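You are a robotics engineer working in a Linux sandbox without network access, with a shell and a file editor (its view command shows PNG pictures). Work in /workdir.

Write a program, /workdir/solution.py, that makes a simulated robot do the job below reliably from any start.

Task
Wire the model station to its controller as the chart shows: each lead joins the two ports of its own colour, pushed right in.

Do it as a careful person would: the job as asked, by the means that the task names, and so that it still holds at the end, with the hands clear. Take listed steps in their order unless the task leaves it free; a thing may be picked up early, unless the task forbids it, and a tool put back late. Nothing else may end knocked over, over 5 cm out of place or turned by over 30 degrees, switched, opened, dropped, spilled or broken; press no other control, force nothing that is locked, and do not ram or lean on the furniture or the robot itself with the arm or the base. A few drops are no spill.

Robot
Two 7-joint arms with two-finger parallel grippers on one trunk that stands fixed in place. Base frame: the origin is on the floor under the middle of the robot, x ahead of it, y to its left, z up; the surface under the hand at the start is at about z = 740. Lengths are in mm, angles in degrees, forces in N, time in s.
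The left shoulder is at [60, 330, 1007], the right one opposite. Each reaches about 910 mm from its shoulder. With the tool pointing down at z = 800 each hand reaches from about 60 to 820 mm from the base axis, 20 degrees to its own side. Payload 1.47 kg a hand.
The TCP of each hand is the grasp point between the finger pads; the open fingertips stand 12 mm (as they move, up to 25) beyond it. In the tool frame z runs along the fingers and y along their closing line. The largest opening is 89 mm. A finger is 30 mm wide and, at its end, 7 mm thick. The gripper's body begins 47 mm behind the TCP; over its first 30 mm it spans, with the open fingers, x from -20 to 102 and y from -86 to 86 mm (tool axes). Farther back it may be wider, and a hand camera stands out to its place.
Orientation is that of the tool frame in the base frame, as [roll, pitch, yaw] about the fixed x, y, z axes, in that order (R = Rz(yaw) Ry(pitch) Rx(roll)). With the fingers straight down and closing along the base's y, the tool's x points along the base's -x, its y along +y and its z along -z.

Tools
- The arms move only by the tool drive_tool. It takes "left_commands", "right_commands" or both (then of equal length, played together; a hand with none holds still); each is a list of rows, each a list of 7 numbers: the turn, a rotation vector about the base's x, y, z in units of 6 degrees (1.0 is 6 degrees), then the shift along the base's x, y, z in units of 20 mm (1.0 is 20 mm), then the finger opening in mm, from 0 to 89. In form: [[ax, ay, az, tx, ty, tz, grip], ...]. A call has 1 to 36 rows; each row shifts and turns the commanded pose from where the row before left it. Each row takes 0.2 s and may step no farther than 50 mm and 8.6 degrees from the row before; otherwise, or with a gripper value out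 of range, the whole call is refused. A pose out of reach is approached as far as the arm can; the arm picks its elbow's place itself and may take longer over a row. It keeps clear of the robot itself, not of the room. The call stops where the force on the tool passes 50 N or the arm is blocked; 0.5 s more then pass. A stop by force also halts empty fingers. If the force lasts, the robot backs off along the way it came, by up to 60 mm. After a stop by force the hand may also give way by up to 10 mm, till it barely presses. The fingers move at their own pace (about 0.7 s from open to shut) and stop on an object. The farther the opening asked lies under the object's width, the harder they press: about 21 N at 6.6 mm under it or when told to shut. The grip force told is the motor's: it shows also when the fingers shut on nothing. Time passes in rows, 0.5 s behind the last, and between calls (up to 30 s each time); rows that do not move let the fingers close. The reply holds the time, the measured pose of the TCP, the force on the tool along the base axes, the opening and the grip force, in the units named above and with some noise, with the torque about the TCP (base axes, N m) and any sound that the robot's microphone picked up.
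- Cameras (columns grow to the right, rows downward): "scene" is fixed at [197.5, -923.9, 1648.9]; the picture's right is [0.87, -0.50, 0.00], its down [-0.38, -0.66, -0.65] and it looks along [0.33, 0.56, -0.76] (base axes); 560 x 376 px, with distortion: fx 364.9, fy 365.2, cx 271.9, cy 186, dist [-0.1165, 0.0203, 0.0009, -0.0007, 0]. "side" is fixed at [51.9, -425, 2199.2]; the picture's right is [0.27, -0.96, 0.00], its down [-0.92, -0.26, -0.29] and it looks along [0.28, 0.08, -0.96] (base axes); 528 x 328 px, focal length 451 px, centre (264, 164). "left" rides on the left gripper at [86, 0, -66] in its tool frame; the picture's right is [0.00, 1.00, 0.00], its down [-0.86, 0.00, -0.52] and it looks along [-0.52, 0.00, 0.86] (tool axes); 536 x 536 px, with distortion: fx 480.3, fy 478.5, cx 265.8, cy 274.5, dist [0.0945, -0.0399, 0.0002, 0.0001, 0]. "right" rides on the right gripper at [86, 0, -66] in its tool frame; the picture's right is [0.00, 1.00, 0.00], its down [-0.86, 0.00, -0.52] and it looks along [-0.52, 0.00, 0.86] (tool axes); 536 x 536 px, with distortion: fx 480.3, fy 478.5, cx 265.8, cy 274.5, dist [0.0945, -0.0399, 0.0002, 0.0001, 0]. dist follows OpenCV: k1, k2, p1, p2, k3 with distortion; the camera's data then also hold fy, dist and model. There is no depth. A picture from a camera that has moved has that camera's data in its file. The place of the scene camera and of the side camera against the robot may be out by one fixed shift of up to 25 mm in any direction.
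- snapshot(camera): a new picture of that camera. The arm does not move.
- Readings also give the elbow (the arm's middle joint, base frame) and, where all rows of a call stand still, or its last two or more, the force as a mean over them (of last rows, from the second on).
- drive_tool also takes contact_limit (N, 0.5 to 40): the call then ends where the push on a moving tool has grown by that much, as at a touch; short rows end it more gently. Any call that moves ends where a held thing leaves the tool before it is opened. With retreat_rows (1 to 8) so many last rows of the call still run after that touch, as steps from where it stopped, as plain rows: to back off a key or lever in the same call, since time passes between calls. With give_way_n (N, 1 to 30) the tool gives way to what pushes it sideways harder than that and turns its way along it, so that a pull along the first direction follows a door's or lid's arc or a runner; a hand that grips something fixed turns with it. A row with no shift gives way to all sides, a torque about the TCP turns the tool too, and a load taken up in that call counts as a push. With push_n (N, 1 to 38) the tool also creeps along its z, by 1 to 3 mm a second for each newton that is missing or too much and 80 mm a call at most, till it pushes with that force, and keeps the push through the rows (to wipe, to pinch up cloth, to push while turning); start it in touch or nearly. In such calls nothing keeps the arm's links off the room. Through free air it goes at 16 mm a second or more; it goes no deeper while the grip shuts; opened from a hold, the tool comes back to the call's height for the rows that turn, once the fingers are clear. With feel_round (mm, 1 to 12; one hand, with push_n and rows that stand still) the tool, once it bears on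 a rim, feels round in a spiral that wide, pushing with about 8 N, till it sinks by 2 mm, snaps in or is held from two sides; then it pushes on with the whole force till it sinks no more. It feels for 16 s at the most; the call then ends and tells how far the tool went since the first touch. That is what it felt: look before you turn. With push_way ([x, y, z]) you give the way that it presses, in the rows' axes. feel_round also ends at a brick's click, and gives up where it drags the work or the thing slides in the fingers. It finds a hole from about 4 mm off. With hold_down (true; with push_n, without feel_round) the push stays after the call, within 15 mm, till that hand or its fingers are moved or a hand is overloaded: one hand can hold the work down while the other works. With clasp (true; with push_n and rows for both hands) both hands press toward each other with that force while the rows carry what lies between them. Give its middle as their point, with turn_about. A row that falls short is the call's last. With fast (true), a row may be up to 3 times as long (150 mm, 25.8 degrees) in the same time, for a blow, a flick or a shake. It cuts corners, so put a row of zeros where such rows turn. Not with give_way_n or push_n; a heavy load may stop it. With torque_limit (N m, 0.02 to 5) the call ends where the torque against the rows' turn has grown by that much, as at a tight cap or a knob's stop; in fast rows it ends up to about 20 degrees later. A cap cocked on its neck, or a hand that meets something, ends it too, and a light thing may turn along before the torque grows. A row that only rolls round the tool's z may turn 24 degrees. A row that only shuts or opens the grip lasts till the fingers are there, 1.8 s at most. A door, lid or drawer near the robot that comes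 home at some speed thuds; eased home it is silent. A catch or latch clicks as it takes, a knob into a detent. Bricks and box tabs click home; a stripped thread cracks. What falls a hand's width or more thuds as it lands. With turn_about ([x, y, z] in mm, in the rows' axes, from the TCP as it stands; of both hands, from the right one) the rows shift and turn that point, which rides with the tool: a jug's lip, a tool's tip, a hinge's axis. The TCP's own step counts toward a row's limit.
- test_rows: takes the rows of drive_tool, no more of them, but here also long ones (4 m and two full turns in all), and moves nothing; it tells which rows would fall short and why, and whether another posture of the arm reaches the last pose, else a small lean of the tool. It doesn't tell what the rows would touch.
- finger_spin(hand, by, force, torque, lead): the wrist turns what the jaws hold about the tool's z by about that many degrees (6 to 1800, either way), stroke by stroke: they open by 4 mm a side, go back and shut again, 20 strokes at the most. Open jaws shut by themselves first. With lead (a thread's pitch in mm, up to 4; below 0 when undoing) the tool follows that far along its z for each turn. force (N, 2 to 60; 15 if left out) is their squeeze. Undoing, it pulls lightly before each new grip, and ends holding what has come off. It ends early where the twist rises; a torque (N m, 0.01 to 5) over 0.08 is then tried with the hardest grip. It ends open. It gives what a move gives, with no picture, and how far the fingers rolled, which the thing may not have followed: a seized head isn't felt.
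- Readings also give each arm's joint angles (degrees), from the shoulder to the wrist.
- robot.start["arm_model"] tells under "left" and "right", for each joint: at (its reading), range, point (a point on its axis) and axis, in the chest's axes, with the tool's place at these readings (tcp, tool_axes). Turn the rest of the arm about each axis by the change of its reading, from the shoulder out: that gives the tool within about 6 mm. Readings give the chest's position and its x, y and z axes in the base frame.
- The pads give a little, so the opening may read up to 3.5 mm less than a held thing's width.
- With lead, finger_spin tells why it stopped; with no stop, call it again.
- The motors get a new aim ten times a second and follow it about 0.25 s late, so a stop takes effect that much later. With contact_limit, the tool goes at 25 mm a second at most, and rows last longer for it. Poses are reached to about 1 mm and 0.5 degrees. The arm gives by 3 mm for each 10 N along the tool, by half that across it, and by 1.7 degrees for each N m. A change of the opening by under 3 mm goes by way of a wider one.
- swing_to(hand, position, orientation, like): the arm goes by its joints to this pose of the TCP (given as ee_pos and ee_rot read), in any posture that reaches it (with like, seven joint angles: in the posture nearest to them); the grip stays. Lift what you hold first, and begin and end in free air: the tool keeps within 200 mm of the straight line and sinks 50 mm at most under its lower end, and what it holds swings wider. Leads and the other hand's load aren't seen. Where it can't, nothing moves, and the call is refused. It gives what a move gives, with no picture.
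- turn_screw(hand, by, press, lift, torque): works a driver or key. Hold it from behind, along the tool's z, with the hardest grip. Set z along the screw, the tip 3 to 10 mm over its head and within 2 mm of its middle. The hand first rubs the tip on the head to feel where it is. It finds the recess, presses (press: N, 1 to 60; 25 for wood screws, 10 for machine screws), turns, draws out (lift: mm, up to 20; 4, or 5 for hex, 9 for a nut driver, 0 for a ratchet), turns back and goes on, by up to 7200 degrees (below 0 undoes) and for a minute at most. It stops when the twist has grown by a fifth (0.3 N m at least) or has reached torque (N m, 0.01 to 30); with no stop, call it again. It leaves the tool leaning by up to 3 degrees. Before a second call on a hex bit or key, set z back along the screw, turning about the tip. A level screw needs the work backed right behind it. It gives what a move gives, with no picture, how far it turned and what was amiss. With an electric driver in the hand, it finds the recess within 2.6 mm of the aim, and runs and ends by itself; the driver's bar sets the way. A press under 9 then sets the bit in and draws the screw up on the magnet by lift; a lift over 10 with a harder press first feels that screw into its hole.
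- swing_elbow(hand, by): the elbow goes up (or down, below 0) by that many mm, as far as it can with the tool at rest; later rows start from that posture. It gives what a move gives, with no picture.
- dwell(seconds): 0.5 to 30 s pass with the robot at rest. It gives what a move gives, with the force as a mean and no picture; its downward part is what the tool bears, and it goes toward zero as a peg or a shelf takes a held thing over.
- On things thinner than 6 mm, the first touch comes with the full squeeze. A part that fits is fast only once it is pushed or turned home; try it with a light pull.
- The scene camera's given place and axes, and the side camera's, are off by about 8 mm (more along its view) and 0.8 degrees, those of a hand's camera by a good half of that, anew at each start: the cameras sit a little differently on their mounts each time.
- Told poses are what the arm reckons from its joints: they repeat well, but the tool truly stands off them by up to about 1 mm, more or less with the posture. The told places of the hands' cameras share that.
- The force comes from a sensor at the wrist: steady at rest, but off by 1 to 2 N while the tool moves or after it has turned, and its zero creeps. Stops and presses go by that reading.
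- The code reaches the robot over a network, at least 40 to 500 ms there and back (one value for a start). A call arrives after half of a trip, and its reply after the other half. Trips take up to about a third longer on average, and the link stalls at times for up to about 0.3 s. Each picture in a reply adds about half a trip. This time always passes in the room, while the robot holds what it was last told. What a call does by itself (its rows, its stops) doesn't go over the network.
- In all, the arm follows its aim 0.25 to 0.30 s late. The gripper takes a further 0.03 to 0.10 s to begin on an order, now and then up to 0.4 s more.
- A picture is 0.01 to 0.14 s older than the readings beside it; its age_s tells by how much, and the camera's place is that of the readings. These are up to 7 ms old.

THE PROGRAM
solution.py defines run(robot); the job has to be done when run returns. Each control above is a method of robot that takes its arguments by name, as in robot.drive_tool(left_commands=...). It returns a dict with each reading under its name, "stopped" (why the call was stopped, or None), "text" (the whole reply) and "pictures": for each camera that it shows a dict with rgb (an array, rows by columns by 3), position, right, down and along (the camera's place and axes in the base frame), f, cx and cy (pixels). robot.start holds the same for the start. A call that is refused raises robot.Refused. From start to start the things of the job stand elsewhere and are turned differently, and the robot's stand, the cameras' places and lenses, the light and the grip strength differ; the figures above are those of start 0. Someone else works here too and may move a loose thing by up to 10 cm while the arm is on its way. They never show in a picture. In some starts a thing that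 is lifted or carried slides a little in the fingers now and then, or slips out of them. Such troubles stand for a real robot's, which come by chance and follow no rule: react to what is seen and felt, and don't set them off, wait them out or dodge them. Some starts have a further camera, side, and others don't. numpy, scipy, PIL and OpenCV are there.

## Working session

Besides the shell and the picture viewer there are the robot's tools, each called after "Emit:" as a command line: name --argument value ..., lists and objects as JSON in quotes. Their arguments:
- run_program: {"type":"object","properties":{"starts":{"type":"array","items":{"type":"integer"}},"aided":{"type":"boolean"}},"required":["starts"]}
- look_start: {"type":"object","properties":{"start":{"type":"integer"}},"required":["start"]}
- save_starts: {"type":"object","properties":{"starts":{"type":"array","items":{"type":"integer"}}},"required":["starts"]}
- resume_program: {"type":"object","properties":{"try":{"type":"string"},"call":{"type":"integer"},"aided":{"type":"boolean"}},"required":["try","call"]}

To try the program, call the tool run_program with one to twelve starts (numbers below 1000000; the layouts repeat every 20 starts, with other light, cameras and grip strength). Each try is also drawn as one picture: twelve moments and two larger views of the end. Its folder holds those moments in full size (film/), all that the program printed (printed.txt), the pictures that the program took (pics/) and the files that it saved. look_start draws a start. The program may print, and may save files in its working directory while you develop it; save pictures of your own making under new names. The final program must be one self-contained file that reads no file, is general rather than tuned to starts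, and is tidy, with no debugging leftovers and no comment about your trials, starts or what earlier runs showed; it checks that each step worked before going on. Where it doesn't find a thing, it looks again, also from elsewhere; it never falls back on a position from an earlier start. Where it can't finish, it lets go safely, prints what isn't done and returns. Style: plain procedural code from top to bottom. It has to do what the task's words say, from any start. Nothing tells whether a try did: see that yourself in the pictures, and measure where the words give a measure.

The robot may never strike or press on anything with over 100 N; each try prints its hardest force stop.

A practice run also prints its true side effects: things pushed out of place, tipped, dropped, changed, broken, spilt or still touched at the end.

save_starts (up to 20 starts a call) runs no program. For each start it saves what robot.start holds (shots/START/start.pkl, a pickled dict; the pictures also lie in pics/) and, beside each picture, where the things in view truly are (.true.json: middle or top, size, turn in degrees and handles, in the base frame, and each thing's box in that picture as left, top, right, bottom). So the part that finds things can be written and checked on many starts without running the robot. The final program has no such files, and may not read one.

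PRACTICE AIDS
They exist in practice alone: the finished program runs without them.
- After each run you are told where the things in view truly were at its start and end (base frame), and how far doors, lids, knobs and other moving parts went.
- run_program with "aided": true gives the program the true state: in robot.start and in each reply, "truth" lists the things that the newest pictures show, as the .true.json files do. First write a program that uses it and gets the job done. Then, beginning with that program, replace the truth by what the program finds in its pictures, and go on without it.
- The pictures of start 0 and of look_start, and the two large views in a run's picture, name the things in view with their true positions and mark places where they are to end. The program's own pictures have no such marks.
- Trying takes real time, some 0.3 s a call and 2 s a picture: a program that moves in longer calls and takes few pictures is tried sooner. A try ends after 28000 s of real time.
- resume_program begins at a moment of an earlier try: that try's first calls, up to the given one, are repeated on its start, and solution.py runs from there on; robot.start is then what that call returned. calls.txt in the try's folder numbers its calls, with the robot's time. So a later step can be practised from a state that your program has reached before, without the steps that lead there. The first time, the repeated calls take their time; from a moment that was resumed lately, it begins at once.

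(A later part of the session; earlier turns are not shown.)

View /workdir/v/m.png

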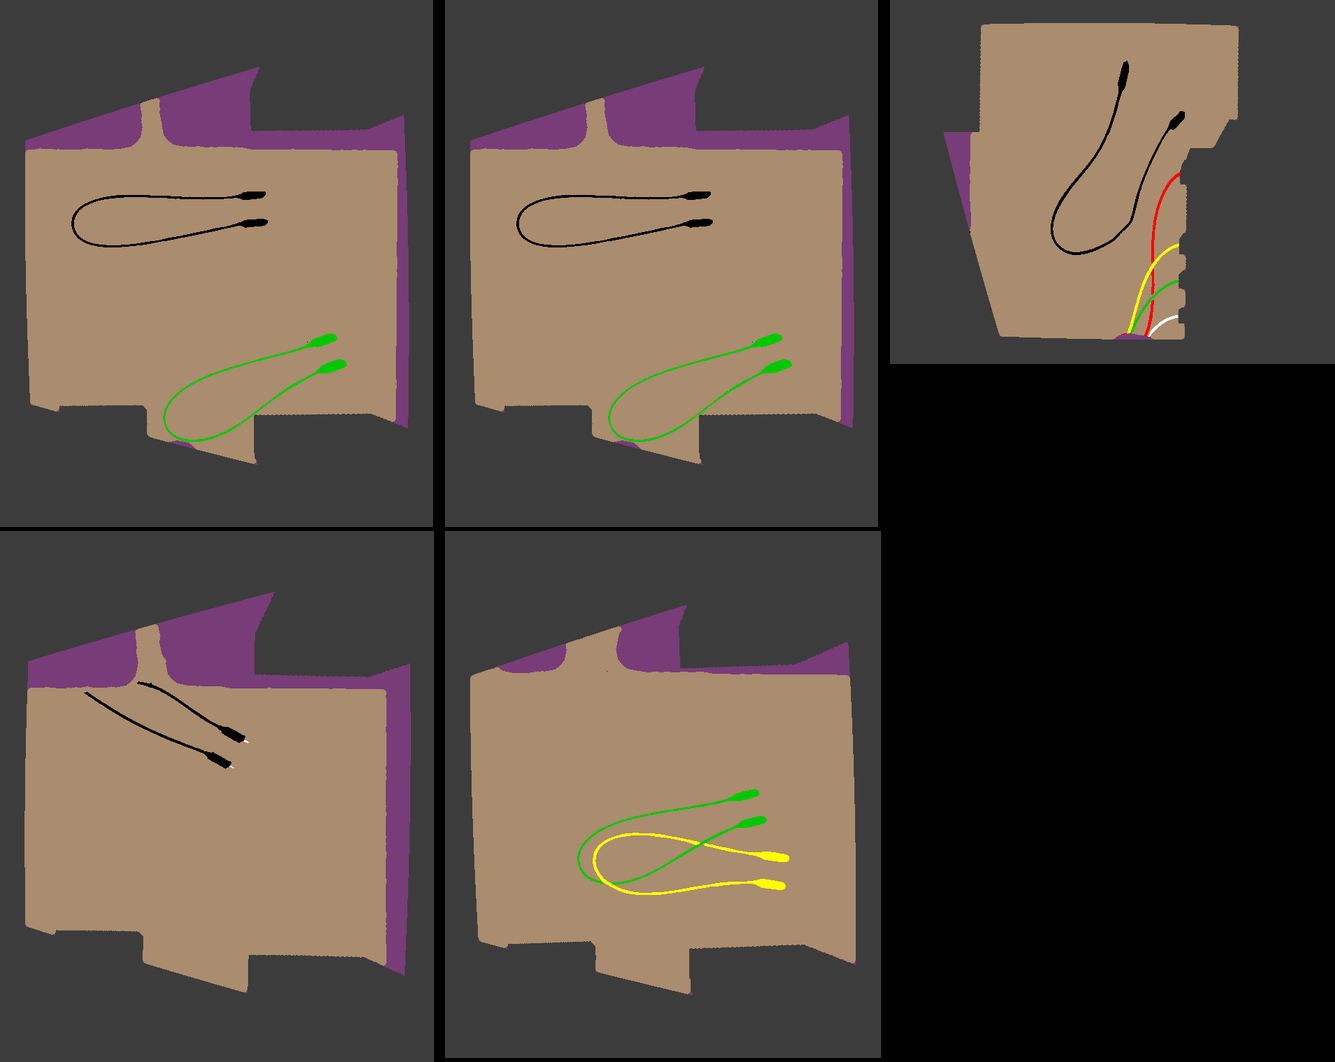

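```bash
cd /workdir && wc -l parts/*.py && cat parts/a_head.py parts/b_move.py
```

```text
   63 parts/a_head.py
  148 parts/b_move.py
  107 parts/c_cam.py
  134 parts/d_ports.py
  202 parts/e_leads.py
  158 parts/f_look.py
  324 parts/g_act.py
   27 parts/h_run.py
 1163 total
"""Wire a model station to its controller: six leads, twelve plugs, each into the port of its colour."""
from itertools import product
from types import SimpleNamespace

import cv2
import numpy as np
from scipy import fft, ndimage
from scipy.optimize import linear_sum_assignment
from scipy.sparse.csgraph import dijkstra
from scipy.spatial.distance import cdist
from scipy.spatial.transform import Rotation

HANDS = ("right", "left")
COLOURS = ("red", "black", "yellow", "green", "white", "blue")
TABLE_Z = 740.0
TRAVEL_Z = TABLE_Z + 140
UP = np.array([0.0, 0.0, 1.0])


# ---------------------------------------------------------------- geometry

def turn(axis, degrees):
    return Rotation.from_euler(axis, degrees, degrees=True).as_matrix()


def way(heading):
    """Level unit vector with this heading."""
    return np.array([np.cos(np.radians(heading)), np.sin(np.radians(heading)), 0.0])


def heading_of(vector):
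    return float(np.degrees(np.arctan2(vector[1], vector[0])))


def wrap(degrees):
    return (degrees + 180) % 360 - 180


def tool_axes(heading, tilt=0.0):
    """Fingers down, camera looking along the heading; tilt swings the fingers toward the heading."""
    return turn("z", heading) @ turn("y", -tilt) @ np.diag([-1.0, 1.0, -1.0])


def robust_fit(misfit, values):
    """Values that make the misfits small, with little weight on misfits well over one."""
    values = np.array(values, float)
    for step in range(12):
        off = misfit(values)
        if step % 6 == 0:
            slope = np.array([misfit(values + nudge) - off for nudge in 0.01 * np.eye(len(values))]).T / 0.01
        weighted = slope.T / np.sqrt(1 + (off / 1.5) ** 2)
        values -= np.linalg.solve(weighted @ slope + 1e-6 * np.eye(len(values)), weighted @ off)
    return values


def correlate(layers, kernels):
    """Every square kernel slid over every layer; the layers wrap round at their borders."""
    height, width = layers.shape[-2:]
    shape = (fft.next_fast_len(height, True), fft.next_fast_len(width, True))
    spectra = fft.rfft2(layers, shape)[None] * np.conj(fft.rfft2(kernels, shape))[:, None]
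    half = kernels.shape[-1] // 2
    return np.roll(fft.irfft2(spectra, shape), (half, half), (2, 3))[..., :height, :width]

# ---------------------------------------------------------------- arms

SIDE = {"right": 1, "left": -1}
OPEN = 89.0


def command(rig, control, **arguments):
    reply = getattr(rig.robot, control)(**arguments)
    rig.now.update(reply)
    return reply


def position_of(rig, hand):
    return np.array(rig.now[hand + "_ee_pos"], float)


def axes_of(rig, hand):
    return turn("xyz", rig.now[hand + "_ee_rot"])


def force_on(rig, hand):
    return np.array(rig.now[hand + "_ft_force"], float)


def width_of(rig, hand):
    return rig.now[hand + "_width"]


def arm_pose(rig, hand, angles):
    """The TCP and the tool's axes at these joint angles, and how they change with each angle."""
    model = rig.model[hand]
    pivots, spindles = np.array(model["point"]), np.array(model["axis"])
    turns = Rotation.from_rotvec(spindles * (angles - model["at"])[:, None], degrees=True).as_matrix()
    axes, origin = np.array(rig.now["chest axes"]).T, np.array(rig.now["chest position"])
    for joint in range(7):
        pivot = pivots[joint].copy()
        pivots[joint], spindles[joint] = origin + axes @ pivot, axes @ spindles[joint]
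        axes = axes @ turns[joint]
        origin = pivots[joint] - axes @ pivot
    position = origin + axes @ model["tcp"]
    slope = np.radians(np.hstack([np.cross(spindles, position - pivots), 200 * spindles]).T)
    return position, axes @ np.array(model["tool_axes"]).T, slope


def reach_for(rig, hand, position, wanted, angles, locked):
    """Joint angles for a pose, found from a guess while one joint stays as it is; None if there are none."""
    free = np.arange(7) != locked
    angles = np.array(angles, float)
    for _ in range(30):
        reached, axes, slope = arm_pose(rig, hand, angles)
        off = np.append(position - reached, 200 * Rotation.from_matrix(wanted @ axes.T).as_rotvec())
        if np.linalg.norm(off) < 0.5:
            return angles
        change = np.linalg.solve(slope[:, free].T @ slope[:, free] + 0.001 * np.eye(6), slope[:, free].T @ off)
        angles[free] += change * min(1, 15 / np.abs(change).max())
    return None


def posture(rig, hand, position, heading, tilt=0.0):
    """Easy joint angles for a pose and their strain, or None. Headings a full turn apart wind the wrist differently.
    The elbow stays upright unless it has to lean to keep the last joint off its stop."""
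    model = rig.model[hand]
    low, high = np.array(model["range"]).T
    low[3] = max(low[3], 25)
    bearing = heading_of(position - np.array(model["point"][0]))
    spin = SIDE[hand] * (bearing - heading + 180)
    if abs(spin) > high[6] + 30:
        return None
    wanted = tool_axes(heading, tilt)
    angles = reach_for(rig, hand, position, wanted, [SIDE[hand] * bearing, 0, 0, 110, 0, 60, spin], 2)
    lean = 0.0 if angles is None else angles[6] - np.clip(angles[6], low[6] + 12, high[6] - 12)
    if lean:
        ahead = 1 if angles[1] > 0 else -1
        twist = ahead * np.degrees(np.arctan2(1.5 * lean, abs(angles[1])))
        guess = angles + [twist, ahead * abs(lean), -twist, 0, lean, 0, -lean]
        angles = reach_for(rig, hand, position, wanted, guess, 6)
    if angles is None or (angles < low + 5).any() or (angles > high - 5).any():
        return None
    excess = (angles - np.clip(angles, low + 18, high - 18))[:6]
    return SimpleNamespace(angles=angles, strain=3 * (abs(lean) + np.abs(excess).sum()))


def windings(heading):
    return [wrap(heading) + turns for turns in (-360, 0, 360)]


def easiest_winding(rig, hand, position, heading, tilt=0.0):
    """The winding of a heading that this hand takes most easily from where it is, or None."""
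    spin = rig.now[hand + "_joint angles"][6]
    options = [(posture(rig, hand, position, wound, tilt), wound) for wound in windings(heading)]
    options = [(found.strain + 0.2 * abs(found.angles[6] - spin), wound) for found, wound in options if found]
    return min(options)[1] if options else None


def drive(rig, hand, position, axes=None, opening=None, step=25.0, **options):
    """Move the tool in a straight line; tells whether it got there without a stop."""
    if opening is not None:
        rig.opening[hand] = float(opening)
    shift = position - position_of(rig, hand)
    spin = np.zeros(3) if axes is None else Rotation.from_matrix(axes @ axes_of(rig, hand).T).as_rotvec(degrees=True)
    count = int(min(36, 1 + max(np.linalg.norm(shift) / step, np.linalg.norm(spin) / 6)))
    row = [*(spin / count / 6).tolist(), *(shift / count / 20).tolist(), rig.opening[hand]]
    return not command(rig, "drive_tool", **{hand + "_commands": [row] * count}, **options)["stopped"]


def keep_still(rig, hand, rows=1, opening=None, **options):
    if opening is not None:
        rig.opening[hand] = float(opening)
    return command(rig, "drive_tool", **{hand + "_commands": [[0.0] * 6 + [rig.opening[hand]]] * rows}, **options)


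def rise(rig, hand, height):
    position = position_of(rig, hand)
    if position[2] < height - 15:
        drive(rig, hand, np.append(position[:2], height))


def swing(rig, hand, position, heading, tilt=0.0):
    """Take the tool through free air to a pose with this winding; tells whether it got there."""
    found = posture(rig, hand, position, heading, tilt)
    if not found:
        return False
    mirrored = wrap(found.angles * [1, -1, 1, 1, 1, 1, 1] + [180, 0, 180, 0, 0, 0, 0])
    twins = [found.angles] + [mirrored] * bool(np.abs(mirrored[:3]).max() < 140)
    like = min(twins, key=lambda angles: np.abs(angles - rig.now[hand + "_joint angles"]).sum())
    orientation = Rotation.from_matrix(tool_axes(heading, tilt)).as_euler("xyz", degrees=True)
    try:
        command(rig, "swing_to", hand=hand, position=position.tolist(), orientation=orientation.tolist(),
                like=like.tolist())
    except rig.robot.Refused:
        return False
    return np.linalg.norm(position_of(rig, hand) - position) < 10


def park(rig, hand):
    """Put an arm away, high up at its own side."""
    place = np.array([250.0, -560.0 * SIDE[hand], TABLE_Z + 340])
    if np.linalg.norm(position_of(rig, hand) - place) > 20:
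        rise(rig, hand, TRAVEL_Z)
        swing(rig, hand, place, 30 if hand == "right" else 120)


def take_turn(rig, hand):
    """Make room for one arm to work."""
    park(rig, "left" if hand == "right" else "right")
    rise(rig, hand, TRAVEL_Z)
```

```bash
cd /workdir && cat parts/c_cam.py parts/d_ports.py
```

```text
# ---------------------------------------------------------------- cameras

def make_view(picture, error=np.zeros(6)):
    """A picture with its camera; error is the mount's shift (mm) and turn (degrees) in camera axes."""
    axes = np.array([picture["right"], picture["down"], picture["along"]], float).T
    axes = Rotation.from_matrix(axes).as_matrix()
    return SimpleNamespace(
        picture=picture, rgb=picture["rgb"],
        place=np.array(picture["position"], float) + axes @ error[:3],
        axes=axes @ Rotation.from_rotvec(error[3:], degrees=True).as_matrix(),
        focal=np.array([picture["f"], picture.get("fy", picture["f"])]),
        centre=np.array([picture["cx"], picture["cy"]]),
        dist=np.array(picture.get("dist", np.zeros(5)), float))


def project(view, points):
    """Pixels of points in the base frame; points far outside the view land outside the picture."""
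    local = (np.asarray(points, float) - view.place) @ view.axes
    flat = np.clip(local[..., :2] / np.maximum(local[..., 2:], 1e-3), -0.9, 0.9)
    x, y = flat[..., 0], flat[..., 1]
    k1, k2, p1, p2, k3 = view.dist
    r2 = x * x + y * y
    gain = 1 + r2 * (k1 + r2 * (k2 + r2 * k3))
    bent = np.stack([x * gain + 2 * p1 * x * y + p2 * (r2 + 2 * x * x),
                     y * gain + 2 * p2 * x * y + p1 * (r2 + 2 * y * y)], -1)
    return bent * view.focal + view.centre


def sight(view, pixel):
    """Direction in the base frame in which a pixel looks."""
    lens = np.array([[view.focal[0], 0, view.centre[0]], [0, view.focal[1], view.centre[1]], [0, 0, 1]])
    flat = cv2.undistortPoints(np.array(pixel, float).reshape(1, 1, 2), lens, view.dist).ravel()
    return view.axes @ np.append(flat, 1.0)


def meet(view, pixel, point, normal):
    """Where a pixel's line of sight meets a plane."""
    ray = sight(view, pixel)
    return view.place + ray * ((point - view.place) @ normal) / (ray @ normal)


def sample(image, pixels, outside=0.0):
    """Interpolated values of an image at an array of pixels."""
    pixels = np.asarray(pixels, np.float32)
    grid = pixels.reshape(pixels.shape[0], -1, 2)
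    values = cv2.remap(np.asarray(image, np.float32), grid, None, cv2.INTER_LINEAR, borderValue=(outside,) * 4)
    return values.reshape(pixels.shape[:-1] + image.shape[2:])


def log_colour(rgb, blur=0.6):
    return np.log(cv2.GaussianBlur(rgb.astype(np.float32), (0, 0), blur) + 8.0)


def in_tool_frame(picture, position, axes):
    """The same picture with its camera given in the tool's frame."""
    local = {name: axes.T @ np.array(picture[name]) for name in ("right", "down", "along")}
    return {**picture, **local, "position": axes.T @ (np.array(picture["position"]) - position)}


def finger_outline(opening):
    """Points on three straight edges of each open finger, and points just off the finger beside them."""
    steps = np.linspace(0, 1, 9)[:, None]
    points = []
    for side in (-1, 1):
        pad = side * opening / 2
        for first, last, outward in (
                ([10, pad, 11.2], [-10, pad, 11.2], [0, 0, 1]),
                ([-14.5, pad, 6], [-14.5, pad, -9], [-1, 0, 0]),
                ([15, pad + side * 3.0, 11.6], [15, pad + side * 5.5, 11.6], [0, 0, 1])):
            edge = np.array(first) + steps * (np.array(last) - np.array(first))
            along = (edge[-1] - edge[0]) / np.linalg.norm(edge[-1] - edge[0])
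            points.append(np.stack([edge, edge + along, edge + outward], 1))
    return np.concatenate(points)


def find_fingers(mount, images, opening):
    """Where the edges of the open fingers show: their points in the tool frame, pixels and normals."""
    bright = log_colour(np.percentile(images, 75, axis=0), 0.7).mean(2)
    outline = finger_outline(opening)
    view = make_view(mount)
    pixels = project(view, outline)
    normals = (pixels[:, 1] - pixels[:, 0])[:, ::-1] * [1, -1]
    normals *= np.sign(((pixels[:, 2] - pixels[:, 0]) * normals).sum(1, keepdims=True))
    normals /= np.linalg.norm(normals, axis=1, keepdims=True)
    shift = np.zeros(3)
    for reach, step, gap in ((14, 1.0, 4.0), (1.5, 0.25, 1.5)):
        span = np.arange(-reach, reach + 0.01, step)
        shifts = shift + np.stack(np.meshgrid(span, span, span), -1).reshape(-1, 3)
        pixels = project(view, outline[:, 0] - shifts[:, None])
        inner = sample(bright, pixels - gap * normals, 9.0)
        contrast = np.clip(sample(bright, pixels + gap * normals) - inner, 0, 0.7)
        shift = shifts[contrast.sum(1).argmax()]
    pixels = project(view, outline[:, 0] - shift)
    offsets = np.arange(-4, 4.01, 0.25)
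    profile = np.exp(sample(bright, pixels[:, None] + offsets[:, None] * normals[:, None]))
    rise = np.maximum(np.gradient(profile, axis=1), 0) ** 3
    clear = profile[:, -3:].mean(1) > 1.4 * profile[:, :3].mean(1)
    found = pixels + normals * ((rise @ offsets) / (rise.sum(1) + 1e-9))[:, None]
    return SimpleNamespace(mount=mount, points=outline[clear, 0], pixels=found[clear], normals=normals[clear])


def finger_misfit(fingers, error):
    """How badly a mount error explains the fingers' edges, with a pull toward small errors."""
    off = ((project(make_view(fingers.mount, error), fingers.points) - fingers.pixels) * fingers.normals).sum(1)
    return np.concatenate([off / 1.0, error[:3] / 6.0, error[3:] / 0.3])


# ---------------------------------------------------------------- ports

DISC = 11.0
PORT_Z = TABLE_Z + 40
BOXES = ("controller", "station")
DISC_LOOKS = {"red": (0.85, 0.04, -0.95), "black": (0, -0.04, -1.26), "yellow": (0.12, 1.03, -0.63),
              "green": (-0.65, 0.4, -0.9), "white": (-0.06, -0.14, -0.05), "blue": (-0.35, -0.69, -0.75)}


def face_picture(view, middle, heading, half_width, half_height, scale):
    """The view laid out on the upright plane through middle that faces against the heading."""
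    across = np.arange(-half_width, half_width + 1e-6, scale)
    height = np.arange(-half_height, half_height + 1e-6, scale)
    points = middle + across[None, :, None] * way(heading + 90) + height[:, None, None] * UP
    pixels = project(view, points)
    return sample(log_colour(view.rgb), pixels, np.nan), points


def roundness(image, scale, radius):
    """For each pixel, the share of the colour variation around it that depends on the distance alone."""
    unseen = np.isnan(image[..., 0])
    layers = np.nan_to_num(image - np.nanmean(image, (0, 1))).transpose(2, 0, 1)
    layers = np.concatenate([layers, (layers ** 2).sum(0, keepdims=True), unseen[None]]).astype(np.float32)
    size = int(radius / scale) + 1
    distance = np.hypot(*np.mgrid[-size:size + 1, -size:size + 1]) * scale
    rings = np.array([np.floor(distance) == inner for inner in range(int(radius))], np.float32)
    shares = rings.sum((1, 2)) / rings.sum()
    means = correlate(layers, rings / rings.sum((1, 2), keepdims=True))
    mean = np.tensordot(shares, means, 1)
    explained = np.tensordot(shares, ((means[:, :3] - mean[:3]) ** 2).sum(1), 1)
    score = explained / (mean[3] - (mean[:3] ** 2).sum(0) + 0.01) * (mean[4] < 0.001)
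    return np.pad(score[size:-size, size:-size], size)


def spot_discs(view):
    """Rough places of the round marks that a view shows at the ports' height."""
    spots = []
    for x in (500, 545, 590):
        middle = np.array([x, view.place[1], PORT_Z])
        image, points = face_picture(view, middle, 0, 280, 45, 1.0)
        if np.isnan(image).all():
            continue
        score = roundness(image, 1.0, DISC + 3)
        for row, column in zip(*np.nonzero((score == ndimage.maximum_filter(score, 21)) & (score > 0.4))):
            spots.append((score[row, column], meet(view, project(view, points[row, column]), middle, UP)))
    kept = []
    for score, place in sorted(spots, key=lambda spot: -spot[0]):
        if all(np.linalg.norm(place - other) > 15 for other in kept):
            kept.append(place)
    return kept


def measure_disc(view, place, heading, reach):
    """The pixel at the middle of the port near place, how round it is, and its colour; or None."""
    scale = 0.5
    half = DISC + 3 + reach
    if np.abs(project(view, place) - view.centre).max() > view.centre.max():
        return None
    image, points = face_picture(view, place, heading, half, half, scale)
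    if np.isnan(image).mean() > 0.3:
        return None
    score = roundness(image, scale, DISC + 2)
    row, column = np.unravel_index(score.argmax(), score.shape)
    around = score[row - 1:row + 2, column - 1:column + 2]
    if score.max() < 0.5 or around.size < 9 or around.min() <= 0:
        return None
    rise, shift = [(line[0] - line[2]) / (2 * (line[0] - 2 * line[1] + line[2])) for line in (around[:, 1], around[1])]
    middle = points[row, column] + scale * (rise * UP + shift * way(heading + 90))
    distance = np.linalg.norm(points - middle, axis=2)
    return SimpleNamespace(pixel=project(view, middle), score=float(score.max()),
                           colour=np.median(image[(distance > 4) & (distance < 8.5)], 0),
                           hole=np.median(image[distance < 1.3], 0))


def port_row(spots):
    """The largest set of separate spots on one line across the table, from left to right, and its heading."""
    spots = np.array(spots).reshape(-1, 3)
    best, best_heading = [], 0.0
    for heading in np.arange(-20, 20.1, 1.0):
        depth, across = spots @ way(heading), spots @ way(heading + 90)
        for level in depth:
            near = np.nonzero(np.abs(depth - level) < 9)[0]
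            near = near[np.argsort(-across[near])]
            groups = np.split(near, np.nonzero(-np.diff(across[near]) > 18)[0] + 1)
            if len(groups) > len(best):
                best, best_heading = [spots[group].mean(0) for group in groups], heading
    return np.array(best), best_heading


def row_heading(places):
    slope = np.polyfit(places[:, 1], places[:, 0], 1)[0]
    return -float(np.degrees(np.arctan(slope)))


def fit_ports(pictures, fingers, error, places, doubt):
    """Adjust the camera's mount error, and the ports' places by about doubt, to all sightings of the ports."""
    prior = places
    for reach in (7, 3):
        heading = row_heading(places)
        discs = [[measure_disc(make_view(picture, error), place, heading, reach) for place in places]
                 for picture in pictures]
        seen = np.array([[disc is not None for disc in row] for row in discs])
        pixels = np.array([disc.pixel for row in discs for disc in row if disc]).reshape(-1, 2)

        def misfit(values):
            points = values[6:].reshape(-1, 3)
            shown = np.array([project(make_view(picture, values[:6]), points) for picture in pictures])
            depth = points @ way(row_heading(points))
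            return np.concatenate([(shown[seen] - pixels).ravel() / 0.7, finger_misfit(fingers, values[:6]),
                                   (depth - depth.mean()) / 0.5, (points - prior).ravel() / doubt])

        fit = robust_fit(misfit, np.append(error, places))
        error, places = fit[:6], fit[6:].reshape(-1, 3)
    return error, places, list(zip(*discs))


def look_of(colour):
    """Log red/green, log green/blue and log brightness."""
    return np.append(tint_of(colour), colour.mean())


def name_ports(places, sightings):
    """Each port's place under its box and colour; the colours of a box are told apart among themselves."""
    known = np.array([DISC_LOOKS[colour] for colour in COLOURS])
    looks = np.array([np.median([look_of(disc.colour) for disc in discs if disc], 0) for discs in sightings])
    ports = {}
    for box, members in zip(BOXES, np.split(np.arange(len(places)), 2)):
        unlike = ((looks[members, None] - looks[members].mean(0) - known + known.mean(0)) ** 2).sum(2)
        for member, index in zip(*linear_sum_assignment(unlike)):
            ports[box, COLOURS[index]] = places[members[member]]
    return ports
```

```bash
cd /workdir && cat parts/e_leads.py
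```

```text
# ---------------------------------------------------------------- leads

PLUG_Z = TABLE_Z + 6
BODY = (-17.5, 11.5)      # ends of a plug's body along its pin's way, from the plug's middle
HALF_PLUG = 25.5
CABLE = 540.0
HALF_WIDTH = 6.0
GRIP = 9.0                # the TCP's place behind the middle of a held plug
FINGER = 7.0
TINTS = {"table": (0, 0), "plain": (-0.15, -0.24), "red": (0.6, -0.15), "yellow": (0, 0.75),
         "green": (-0.75, 0.2), "blue": (-0.42, -0.62)}     # log red/green and log green/blue against the table's


def tint_of(image):
    return image[..., :2] - image[..., 1:]


def grown(mask, radius):
    """A mask widened by so many pixels."""
    return cv2.distanceTransform(np.uint8(~mask), cv2.DIST_L2, 5) <= radius


def local_mean(values, mask, radius):
    blurred = [cv2.blur(cv2.blur(np.float32(layer), (radius, radius)), (radius, radius))
               for layer in (np.where(mask, values, 0), mask)]
    return blurred[0] / np.maximum(blurred[1], 1e-4)


def top_picture(view, blinds=()):
    """The view laid out at the height of lying plugs, one pixel to the millimetre, and the place of its first pixel.
    Each blind is a set of points whose hull is left out."""
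    image = log_colour(view.rgb)
    height, width = image.shape[:2]
    image[int(0.9 * height):] = np.nan
    for points in blinds:
        hull = cv2.convexHull(np.int32(project(view, points)))
        image[cv2.fillConvexPoly(np.zeros((height, width), np.uint8), hull, 1) > 0] = np.nan
    level = np.array([0, 0, PLUG_Z])
    corners = np.array([meet(view, (u, v), level, UP)[:2] for u in (0, width) for v in (0, 0.9 * height)])
    origin, end = np.floor(corners.min(0)) - 35, corners.max(0) + 35
    y, x = np.mgrid[origin[1]:end[1], origin[0]:end[0]]
    return sample(image, project(view, np.stack([x, y, np.full_like(x, PLUG_Z)], -1)), np.nan), origin


def read_table(image, origin, table_tint):
    """Which places of a top picture are table, and which show each colour of lead."""
    seen = ~np.isnan(image[..., 0])
    tint = cv2.GaussianBlur(np.nan_to_num(tint_of(image) - table_tint), (0, 0), 0.7)
    light = np.nan_to_num(image.mean(2))
    redder, yellower = cv2.GaussianBlur(tint, (0, 0), 1.5).transpose(2, 0, 1)
    bare = seen & (np.abs(redder - 0.4 * yellower) < 0.06) & (np.abs(yellower) < 0.11)
    bare = grown(~grown(~bare, 4), 4)
    table = seen & ~grown(~grown(bare, 30), 30)
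    light -= local_mean(light, bare, 41)
    tint -= np.stack([local_mean(layer, bare, 41) for layer in tint.transpose(2, 0, 1)], -1)
    nearest = np.argmin([((tint - known) ** 2).sum(2) for known in TINTS.values()], axis=0)
    masks = {name: table & (nearest == index) for index, name in enumerate(TINTS)}
    coloured = masks["red"] | masks["yellow"] | masks["green"] | masks["blue"]
    greyer = -3 * (tint @ [0.53, 0.85])
    white = (light > -0.15) & (greyer + light > 0.6)
    furrow = cv2.morphologyEx(light, cv2.MORPH_BLACKHAT, np.ones((11, 11), np.uint8)) > 0.3
    black = (light < -0.15) & (greyer - light > np.where(furrow & ~grown(white, 3), 0.55, 0.9))
    broad = grown(~grown(~(seen & ~table), 8), 16)
    plain = table & ~grown(coloured, 2.5) & ~broad
    masks["white"], masks["black"] = plain & white, plain & black
    masks = {name: masks[name] for name in COLOURS}
    return SimpleNamespace(origin=origin, seen=seen, table=table, masks=masks,
                           taken=np.any(list(masks.values()), 0) | ~table)


def block(origin, axes, *spans):
    """Points all over the surface of a box that spans so far along three axes."""
    grid = np.stack(np.meshgrid(*[np.linspace(*span, 6) for span in spans]), -1).reshape(-1, 3)
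    return origin + grid @ np.array(axes).T


def finger_blinds(position, axes):
    return [np.concatenate([block(position, axes, (-17, 17), (side * 42, side * 54), (-30, 14)),
                            block(position, axes, (-17, 17), (side * 42, side * 80), (-30, -6))]) for side in (-1, 1)]


def plug_pattern():
    """Points around a plug that points along x, with weights that favour its colour on it and not beside it."""
    along, across = [axis.ravel() for axis in np.mgrid[-45:34:1.5, -10.5:11:1.5]]
    taper = np.interp(along, [-HALF_PLUG - 1, -HALF_PLUG, BODY[0] - 0.1, BODY[0]], [2, 2.5, 4, HALF_WIDTH])
    body = (np.abs(across) < taper) & (along > -HALF_PLUG) & (along < BODY[1] + 1)
    cable = (np.abs(across) < 2) & (along <= -HALF_PLUG)
    ahead = (along > BODY[1] + 2.5) & ((np.abs(across) > 2.5) | (along > HALF_PLUG + 2))
    beside = ((np.abs(across) > taper + 1.5) & (along > -HALF_PLUG - 6)) | ahead
    weights = 0.8 * body / body.sum() + 0.2 * cable / cable.sum() - 1.0 * beside / beside.sum()
    return np.stack([along, across], 1)[weights != 0], weights[weights != 0]


def placed(points, middles, headings):
    """Points given along and across a heading, for each middle and each heading."""
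    cos, sin = np.cos(np.radians(headings))[:, None], np.sin(np.radians(headings))[:, None]
    turned = np.stack([cos * points[:, 0] - sin * points[:, 1], sin * points[:, 0] + cos * points[:, 1]], -1)
    return np.asarray(middles)[:, None, None] + turned


def find_plugs(top, colour):
    """The plugs of a colour that lie on the table, the clearest first."""
    mask = top.masks[colour].copy()
    points, weights = plug_pattern()
    plugs, tried = [], np.zeros_like(mask)
    for _ in range(6):
        depth = cv2.distanceTransform(np.uint8(mask), cv2.DIST_L2, 5)
        thickness = cv2.GaussianBlur(depth, (0, 0), 3) * (depth > 3.4) * ~tried
        if not thickness.any():
            break
        middle = np.array(np.unravel_index(thickness.argmax(), mask.shape)[::-1], float)
        heading, soft = 0.0, cv2.GaussianBlur(np.float32(mask), (0, 0), 1.0)
        for reach, step, swivel, swivel_step in ((15, 3, 180, 10), (3, 1, 9, 3), (1, 0.5, 2, 1)):
            middles = middle + np.mgrid[-reach:reach + 0.01:step, -reach:reach + 0.01:step].reshape(2, -1).T
            headings = heading + np.arange(-swivel, swivel + 0.01, swivel_step)
            scores = sample(soft, placed(points, middles, headings)) @ weights
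            best = np.unravel_index(scores.argmax(), scores.shape)
            middle, heading = middles[best[0]], headings[best[1]]
        outline = footprint(top, middle + top.origin, heading, (-HALF_PLUG, BODY[1] + 3), HALF_WIDTH + 1)
        tried |= outline
        tried[np.unravel_index(thickness.argmax(), mask.shape)] = True
        if scores.max() > 0.68 and top.table[outline].mean() > 0.95:
            mask &= ~outline
            plugs.append(SimpleNamespace(colour=colour, place=np.append(middle + top.origin, PLUG_Z),
                                         heading=wrap(heading), score=scores.max()))
    return sorted(plugs, key=lambda plug: -plug.score)


def value_at(top, layer, points):
    """A layer of a top picture read at places on the table; zero outside the picture."""
    return sample(np.float32(layer), np.asarray(points)[None, ..., :2] - top.origin)[0]


def footprint(top, place, heading, length, half_width):
    """Mask of a rectangle that lies along a heading."""
    corners = np.array([[length[0], -half_width], [length[1], -half_width],
                        [length[1], half_width], [length[0], half_width]])
    corners = placed(corners, [place[:2] - top.origin], np.array([heading]))[0, 0]
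    return cv2.fillConvexPoly(np.zeros(top.seen.shape, np.uint8), np.int32(np.round(corners)), 1) > 0


def opening_for(top, plug):
    """How wide the fingers can come down round a plug without meeting anything else, or None."""
    own = footprint(top, plug.place, plug.heading, (-60, 40), HALF_WIDTH + 3)
    for opening in (30, 24, 20):
        swept = footprint(top, plug.place, plug.heading, (-GRIP - 16, -GRIP + 16), opening / 2 + FINGER + 1)
        if (swept & ~own & top.taken & top.seen).sum() < 12:
            return opening
    return None


def trace_of(top, colour):
    """Points every few millimetres along all that shows of a lead."""
    points = np.argwhere(top.masks[colour])[:, ::-1].astype(float)
    samples = points[np.unique(points // 7, axis=0, return_index=True)[1]]
    near = cdist(samples, points) < 5
    return near @ points / near.sum(1, keepdims=True) + top.origin


def cable_spots(top, colour):
    """Places where this colour's cable lies alone on the table, each with the cable's heading."""
    points = np.argwhere(top.masks[colour])[:, ::-1]
    beside = np.mgrid[-17:18:2, -21:22:2].reshape(2, -1).T
    beside = beside[np.abs(beside[:, 1]) > 7]
    taken, spots = np.float32(top.taken), []
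    for middle in trace_of(top, colour) - top.origin:
        near = points[np.linalg.norm(points - middle, axis=1) < 13]
        if len(near) < 30:
            continue
        spread, directions = np.linalg.eigh(np.cov(near.T))
        heading = heading_of(directions[:, 1])
        crowded = sample(taken, placed(beside, [middle], np.array([heading])), 1.0).sum() > 2
        if spread[1] > 40 and spread[0] < 5 and not crowded:
            spots.append(SimpleNamespace(place=np.append(middle + top.origin, PLUG_Z), heading=heading))
    return spots


def spots_along(tops, colour, ends):
    """All spots on a cable, each with the end that is nearest along the cable, how far that is,
    and its heading turned toward that end."""
    spots = [spot for top in tops for spot in cable_spots(top, colour)]
    points = np.vstack([[place[:2] for place in [spot.place for spot in spots] + ends]]
                       + [trace_of(top, colour) for top in tops])
    gaps = cdist(points, points) + 0.01
    distances, previous = dijkstra(gaps + 3 * np.maximum(gaps - 16, 0), return_predecessors=True,
                                   indices=len(spots) + np.arange(len(ends)))
    for index, spot in enumerate(spots):
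        spot.end = int(distances[:, index].argmin())
        spot.distance, back = distances[spot.end, index], index
        while previous[spot.end, back] >= 0 and gaps[index, back] < 12:
            back = previous[spot.end, back]
        if (points[back] - points[index]) @ way(spot.heading)[:2] < 0:
            spot.heading = wrap(spot.heading + 180)
    return spots


def breaks_in(top, colour):
    """Into how many pieces the leads that lie over this one cut it."""
    sizes = cv2.connectedComponentsWithStats(np.uint8(top.masks[colour]))[2][1:, cv2.CC_STAT_AREA]
    return int((sizes > 80).sum())
```

```bash
cd /workdir && cat parts/f_look.py
```

```text
# ---------------------------------------------------------------- looking

CHART_EDGE = 50.0         # the chart stands behind the board, so no farther left than this


def photograph(rig, hand):
    picture = command(rig, "snapshot", camera=hand)["pictures"][hand]
    dev_picture(rig, hand, picture)  # dev
    return picture


def go_look(rig, hand, position, heading, tilt=0.0, winding=None):
    """Bring an empty hand, wide open, to a pose from which to look; tells whether it got there."""
    if winding is None:
        winding = easiest_winding(rig, hand, position, heading, tilt)
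    if winding is None:
        return False
    take_turn(rig, hand)
    if width_of(rig, hand) < OPEN - 2:
        keep_still(rig, hand, opening=OPEN)
    return swing(rig, hand, position, winding, tilt)


def picture_ports(rig, hand, stands):
    """Pictures across the table from these places, each with its camera also in the tool's frame."""
    shots = []
    for x, y in stands:
        if go_look(rig, hand, np.array([x, y, TABLE_Z + 240]), 0, 20):
            picture = photograph(rig, hand)
            shots.append((picture, in_tool_frame(picture, position_of(rig, hand), axes_of(rig, hand))))
    return shots


def sight_fingers(rig, hand, shots):
    """The open fingers as these shots show them, and the error of the camera's mount that they tell."""
    mount = {**shots[0][1], "position": np.mean([local["position"] for _, local in shots], 0)}
    fingers = find_fingers(mount, [picture["rgb"] for picture, _ in shots], width_of(rig, hand))
    return fingers, robust_fit(lambda error: finger_misfit(fingers, error), np.zeros(6))


def survey_ports(rig):
    """Find the twelve ports and calibrate the right hand's camera; tells whether all were found."""
    shots = []
    for x, shift in ((400, 0), (340, 90), (450, -60)):
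        shots += picture_ports(rig, "right", [(x, y + shift) for y in (60, -140, -330, -520, -700)])
        if not shots:
            continue
        pictures = [picture for picture, _ in shots]
        fingers, error = sight_fingers(rig, "right", shots)
        views = [make_view(picture, error) for picture in pictures]
        places = port_row([spot for view in views for spot in spot_discs(view) if measure_disc(view, spot, 0, 3)])[0]
        note("survey", len(places), error)  # dev
        if len(places) == 2 * len(COLOURS):
            rig.errors["right"], places, sightings = fit_ports(pictures, fingers, error, places, 30)
            if all(any(discs) for discs in sightings):
                rig.ports, rig.facing = name_ports(places, sightings), row_heading(places)
                note("ports", rig.errors["right"], rig.facing, {key: place.round(1).tolist() for key, place in rig.ports.items()})  # dev
                return True
    return False


def calibrate_left(rig):
    """Calibrate the left hand's camera on its fingers and on the ports."""
    corner = on_board(rig, 0, 0, 0)
    shots = picture_ports(rig, "left", [corner[:2] + shift for shift in ((-110, 110), (-70, 30), (-150, -40))])
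    if shots:
        fingers, error = sight_fingers(rig, "left", shots)
        places = np.array(list(rig.ports.values()))
        rig.errors["left"] = fit_ports([picture for picture, _ in shots], fingers, error, places, 0.3)[0]
        note("left", error, rig.errors["left"])  # dev


def on_board(rig, depth, left, height):
    """The place so far behind the ports, left of the leftmost port and over the table."""
    corner = max(rig.ports.values(), key=lambda place: place[1])
    return np.append(corner[:2], TABLE_Z + height) + depth * way(rig.facing) + left * way(rig.facing + 90)


def board_coordinates(rig, points):
    """How far points lie behind the ports and left of the leftmost port."""
    offsets = np.asarray(points)[..., :2] - on_board(rig, 0, 0, 0)[:2]
    return offsets @ way(rig.facing)[:2], offsets @ way(rig.facing + 90)[:2]


def look_down(rig, hand):
    """What the hand's camera shows of the table from where it is."""
    view = make_view(photograph(rig, hand), rig.errors[hand])
    axes, corner = turn("z", rig.facing), on_board(rig, 0, 0, 0)
    right_end = board_coordinates(rig, list(rig.ports.values()))[1].min()
    blinds = finger_blinds(position_of(rig, hand), axes_of(rig, hand))
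    blinds.append(block(corner, axes, (-23, 96), (53, right_end - 53), (0, 14)))
    blinds.append(block(corner, axes, (-2, 85), (31, right_end - 31), (10, 78)))
    blinds += [block(rig.ports[key], axes, (-42, 0), (-9, 9), (-8, 8)) for key in rig.wired]
    image, origin = top_picture(view, blinds)
    depth, left = board_coordinates(rig, np.indices(image.shape[:2])[::-1].transpose(1, 2, 0) + origin)
    seen = ~np.isnan(image[..., 0])
    sure = seen & (depth > -260) & (left < 350) & ((depth < -30) | ((left > 60) & (depth < 300)))
    top = read_table(image, origin, np.median(tint_of(image[sure if sure.sum() > 2000 else seen]), 0))
    dev_top(rig, top)  # dev
    return top


def measure_chart(rig):
    """Find how far to the left the chart behind the board reaches."""
    lefts = np.arange(90, -101, -5)
    band = [[on_board(rig, depth, left, 0) for depth in range(125, 320, 10)] for left in lefts]
    for hand in ("left", "right"):
        if go_look(rig, hand, on_board(rig, 0, 50, 320), rig.facing - 5):
            top = look_down(rig, hand)
            blocked = lefts[value_at(top, top.table, band).min(1) < 0.5]
            rig.chart_edge = min(max(blocked, default=lefts[-1]) + 5, CHART_EDGE)
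            note("chart", rig.chart_edge)  # dev
            return


def viewpoints(rig, round_number):
    """Hands, places and headings from which the whole table is seen, a little different in each round."""
    nudge = ((0, 0, 0), (30, 50, -30), (-30, -50, 20))[round_number % 3]
    for hand, place, heading in (("right", (-165, -190, 310), 90), ("left", (0, 245, 340), 0),
                                 ("right", (-165, 20, 310), 90), ("right", (-165, -560, 310), 90),
                                 ("left", (-60, 330, 340), -30), ("right", (-165, -560, 310), -90)):
        yield hand, on_board(rig, *np.add(place, nudge)), rig.facing + heading


def free_ports(rig, colour):
    return [(box, colour) for box in BOXES if (box, colour) not in rig.wired]


def search(rig, colours, round_number):
    """Look over the table till all loose plugs of one of these leads are seen. Gives that lead, the uppermost
    if there are several; failing that, the one of which most was seen."""
    tops = []
    leads = [SimpleNamespace(colour=colour, plugs=[], tops=tops, breaks=0) for colour in colours]
    for hand, position, heading in viewpoints(rig, round_number):
        if not go_look(rig, hand, position, heading):
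            continue
        tops.append(look_down(rig, hand))
        for lead in leads:
            lead.breaks = breaks_in(tops[-1], lead.colour)
            lead.plugs += [plug for plug in find_plugs(tops[-1], lead.colour)
                           if all(np.linalg.norm(plug.place - other.place) > 20 for other in lead.plugs)]
            lead.plugs = sorted(lead.plugs, key=lambda plug: -plug.score)[:len(free_ports(rig, lead.colour))]
        note("search", hand, [(lead.colour, lead.breaks, [(*plug.place[:2].round().astype(int).tolist(), int(plug.heading), round(plug.score, 2)) for plug in lead.plugs]) for lead in leads if lead.plugs])  # dev
        whole = [lead for lead in leads if len(lead.plugs) == len(free_ports(rig, lead.colour))]
        if whole:
            return min(whole, key=lambda lead: (rig.failures[lead.colour] // 3, not at_hand(rig, lead), lead.breaks))
    return max(leads, key=lambda lead: (-(rig.failures[lead.colour] // 3), len(lead.plugs),
                                        sum(top.masks[lead.colour].sum() for top in tops)))


def at_hand(rig, lead):
    """Whether all loose plugs of a lead lie in front of the ports and not far from them."""
    if len(lead.plugs) < len(free_ports(rig, lead.colour)):
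        return False
    depth, left = board_coordinates(rig, [plug.place for plug in lead.plugs])
    return bool((depth < -30).all() and (left < 320).all())
```

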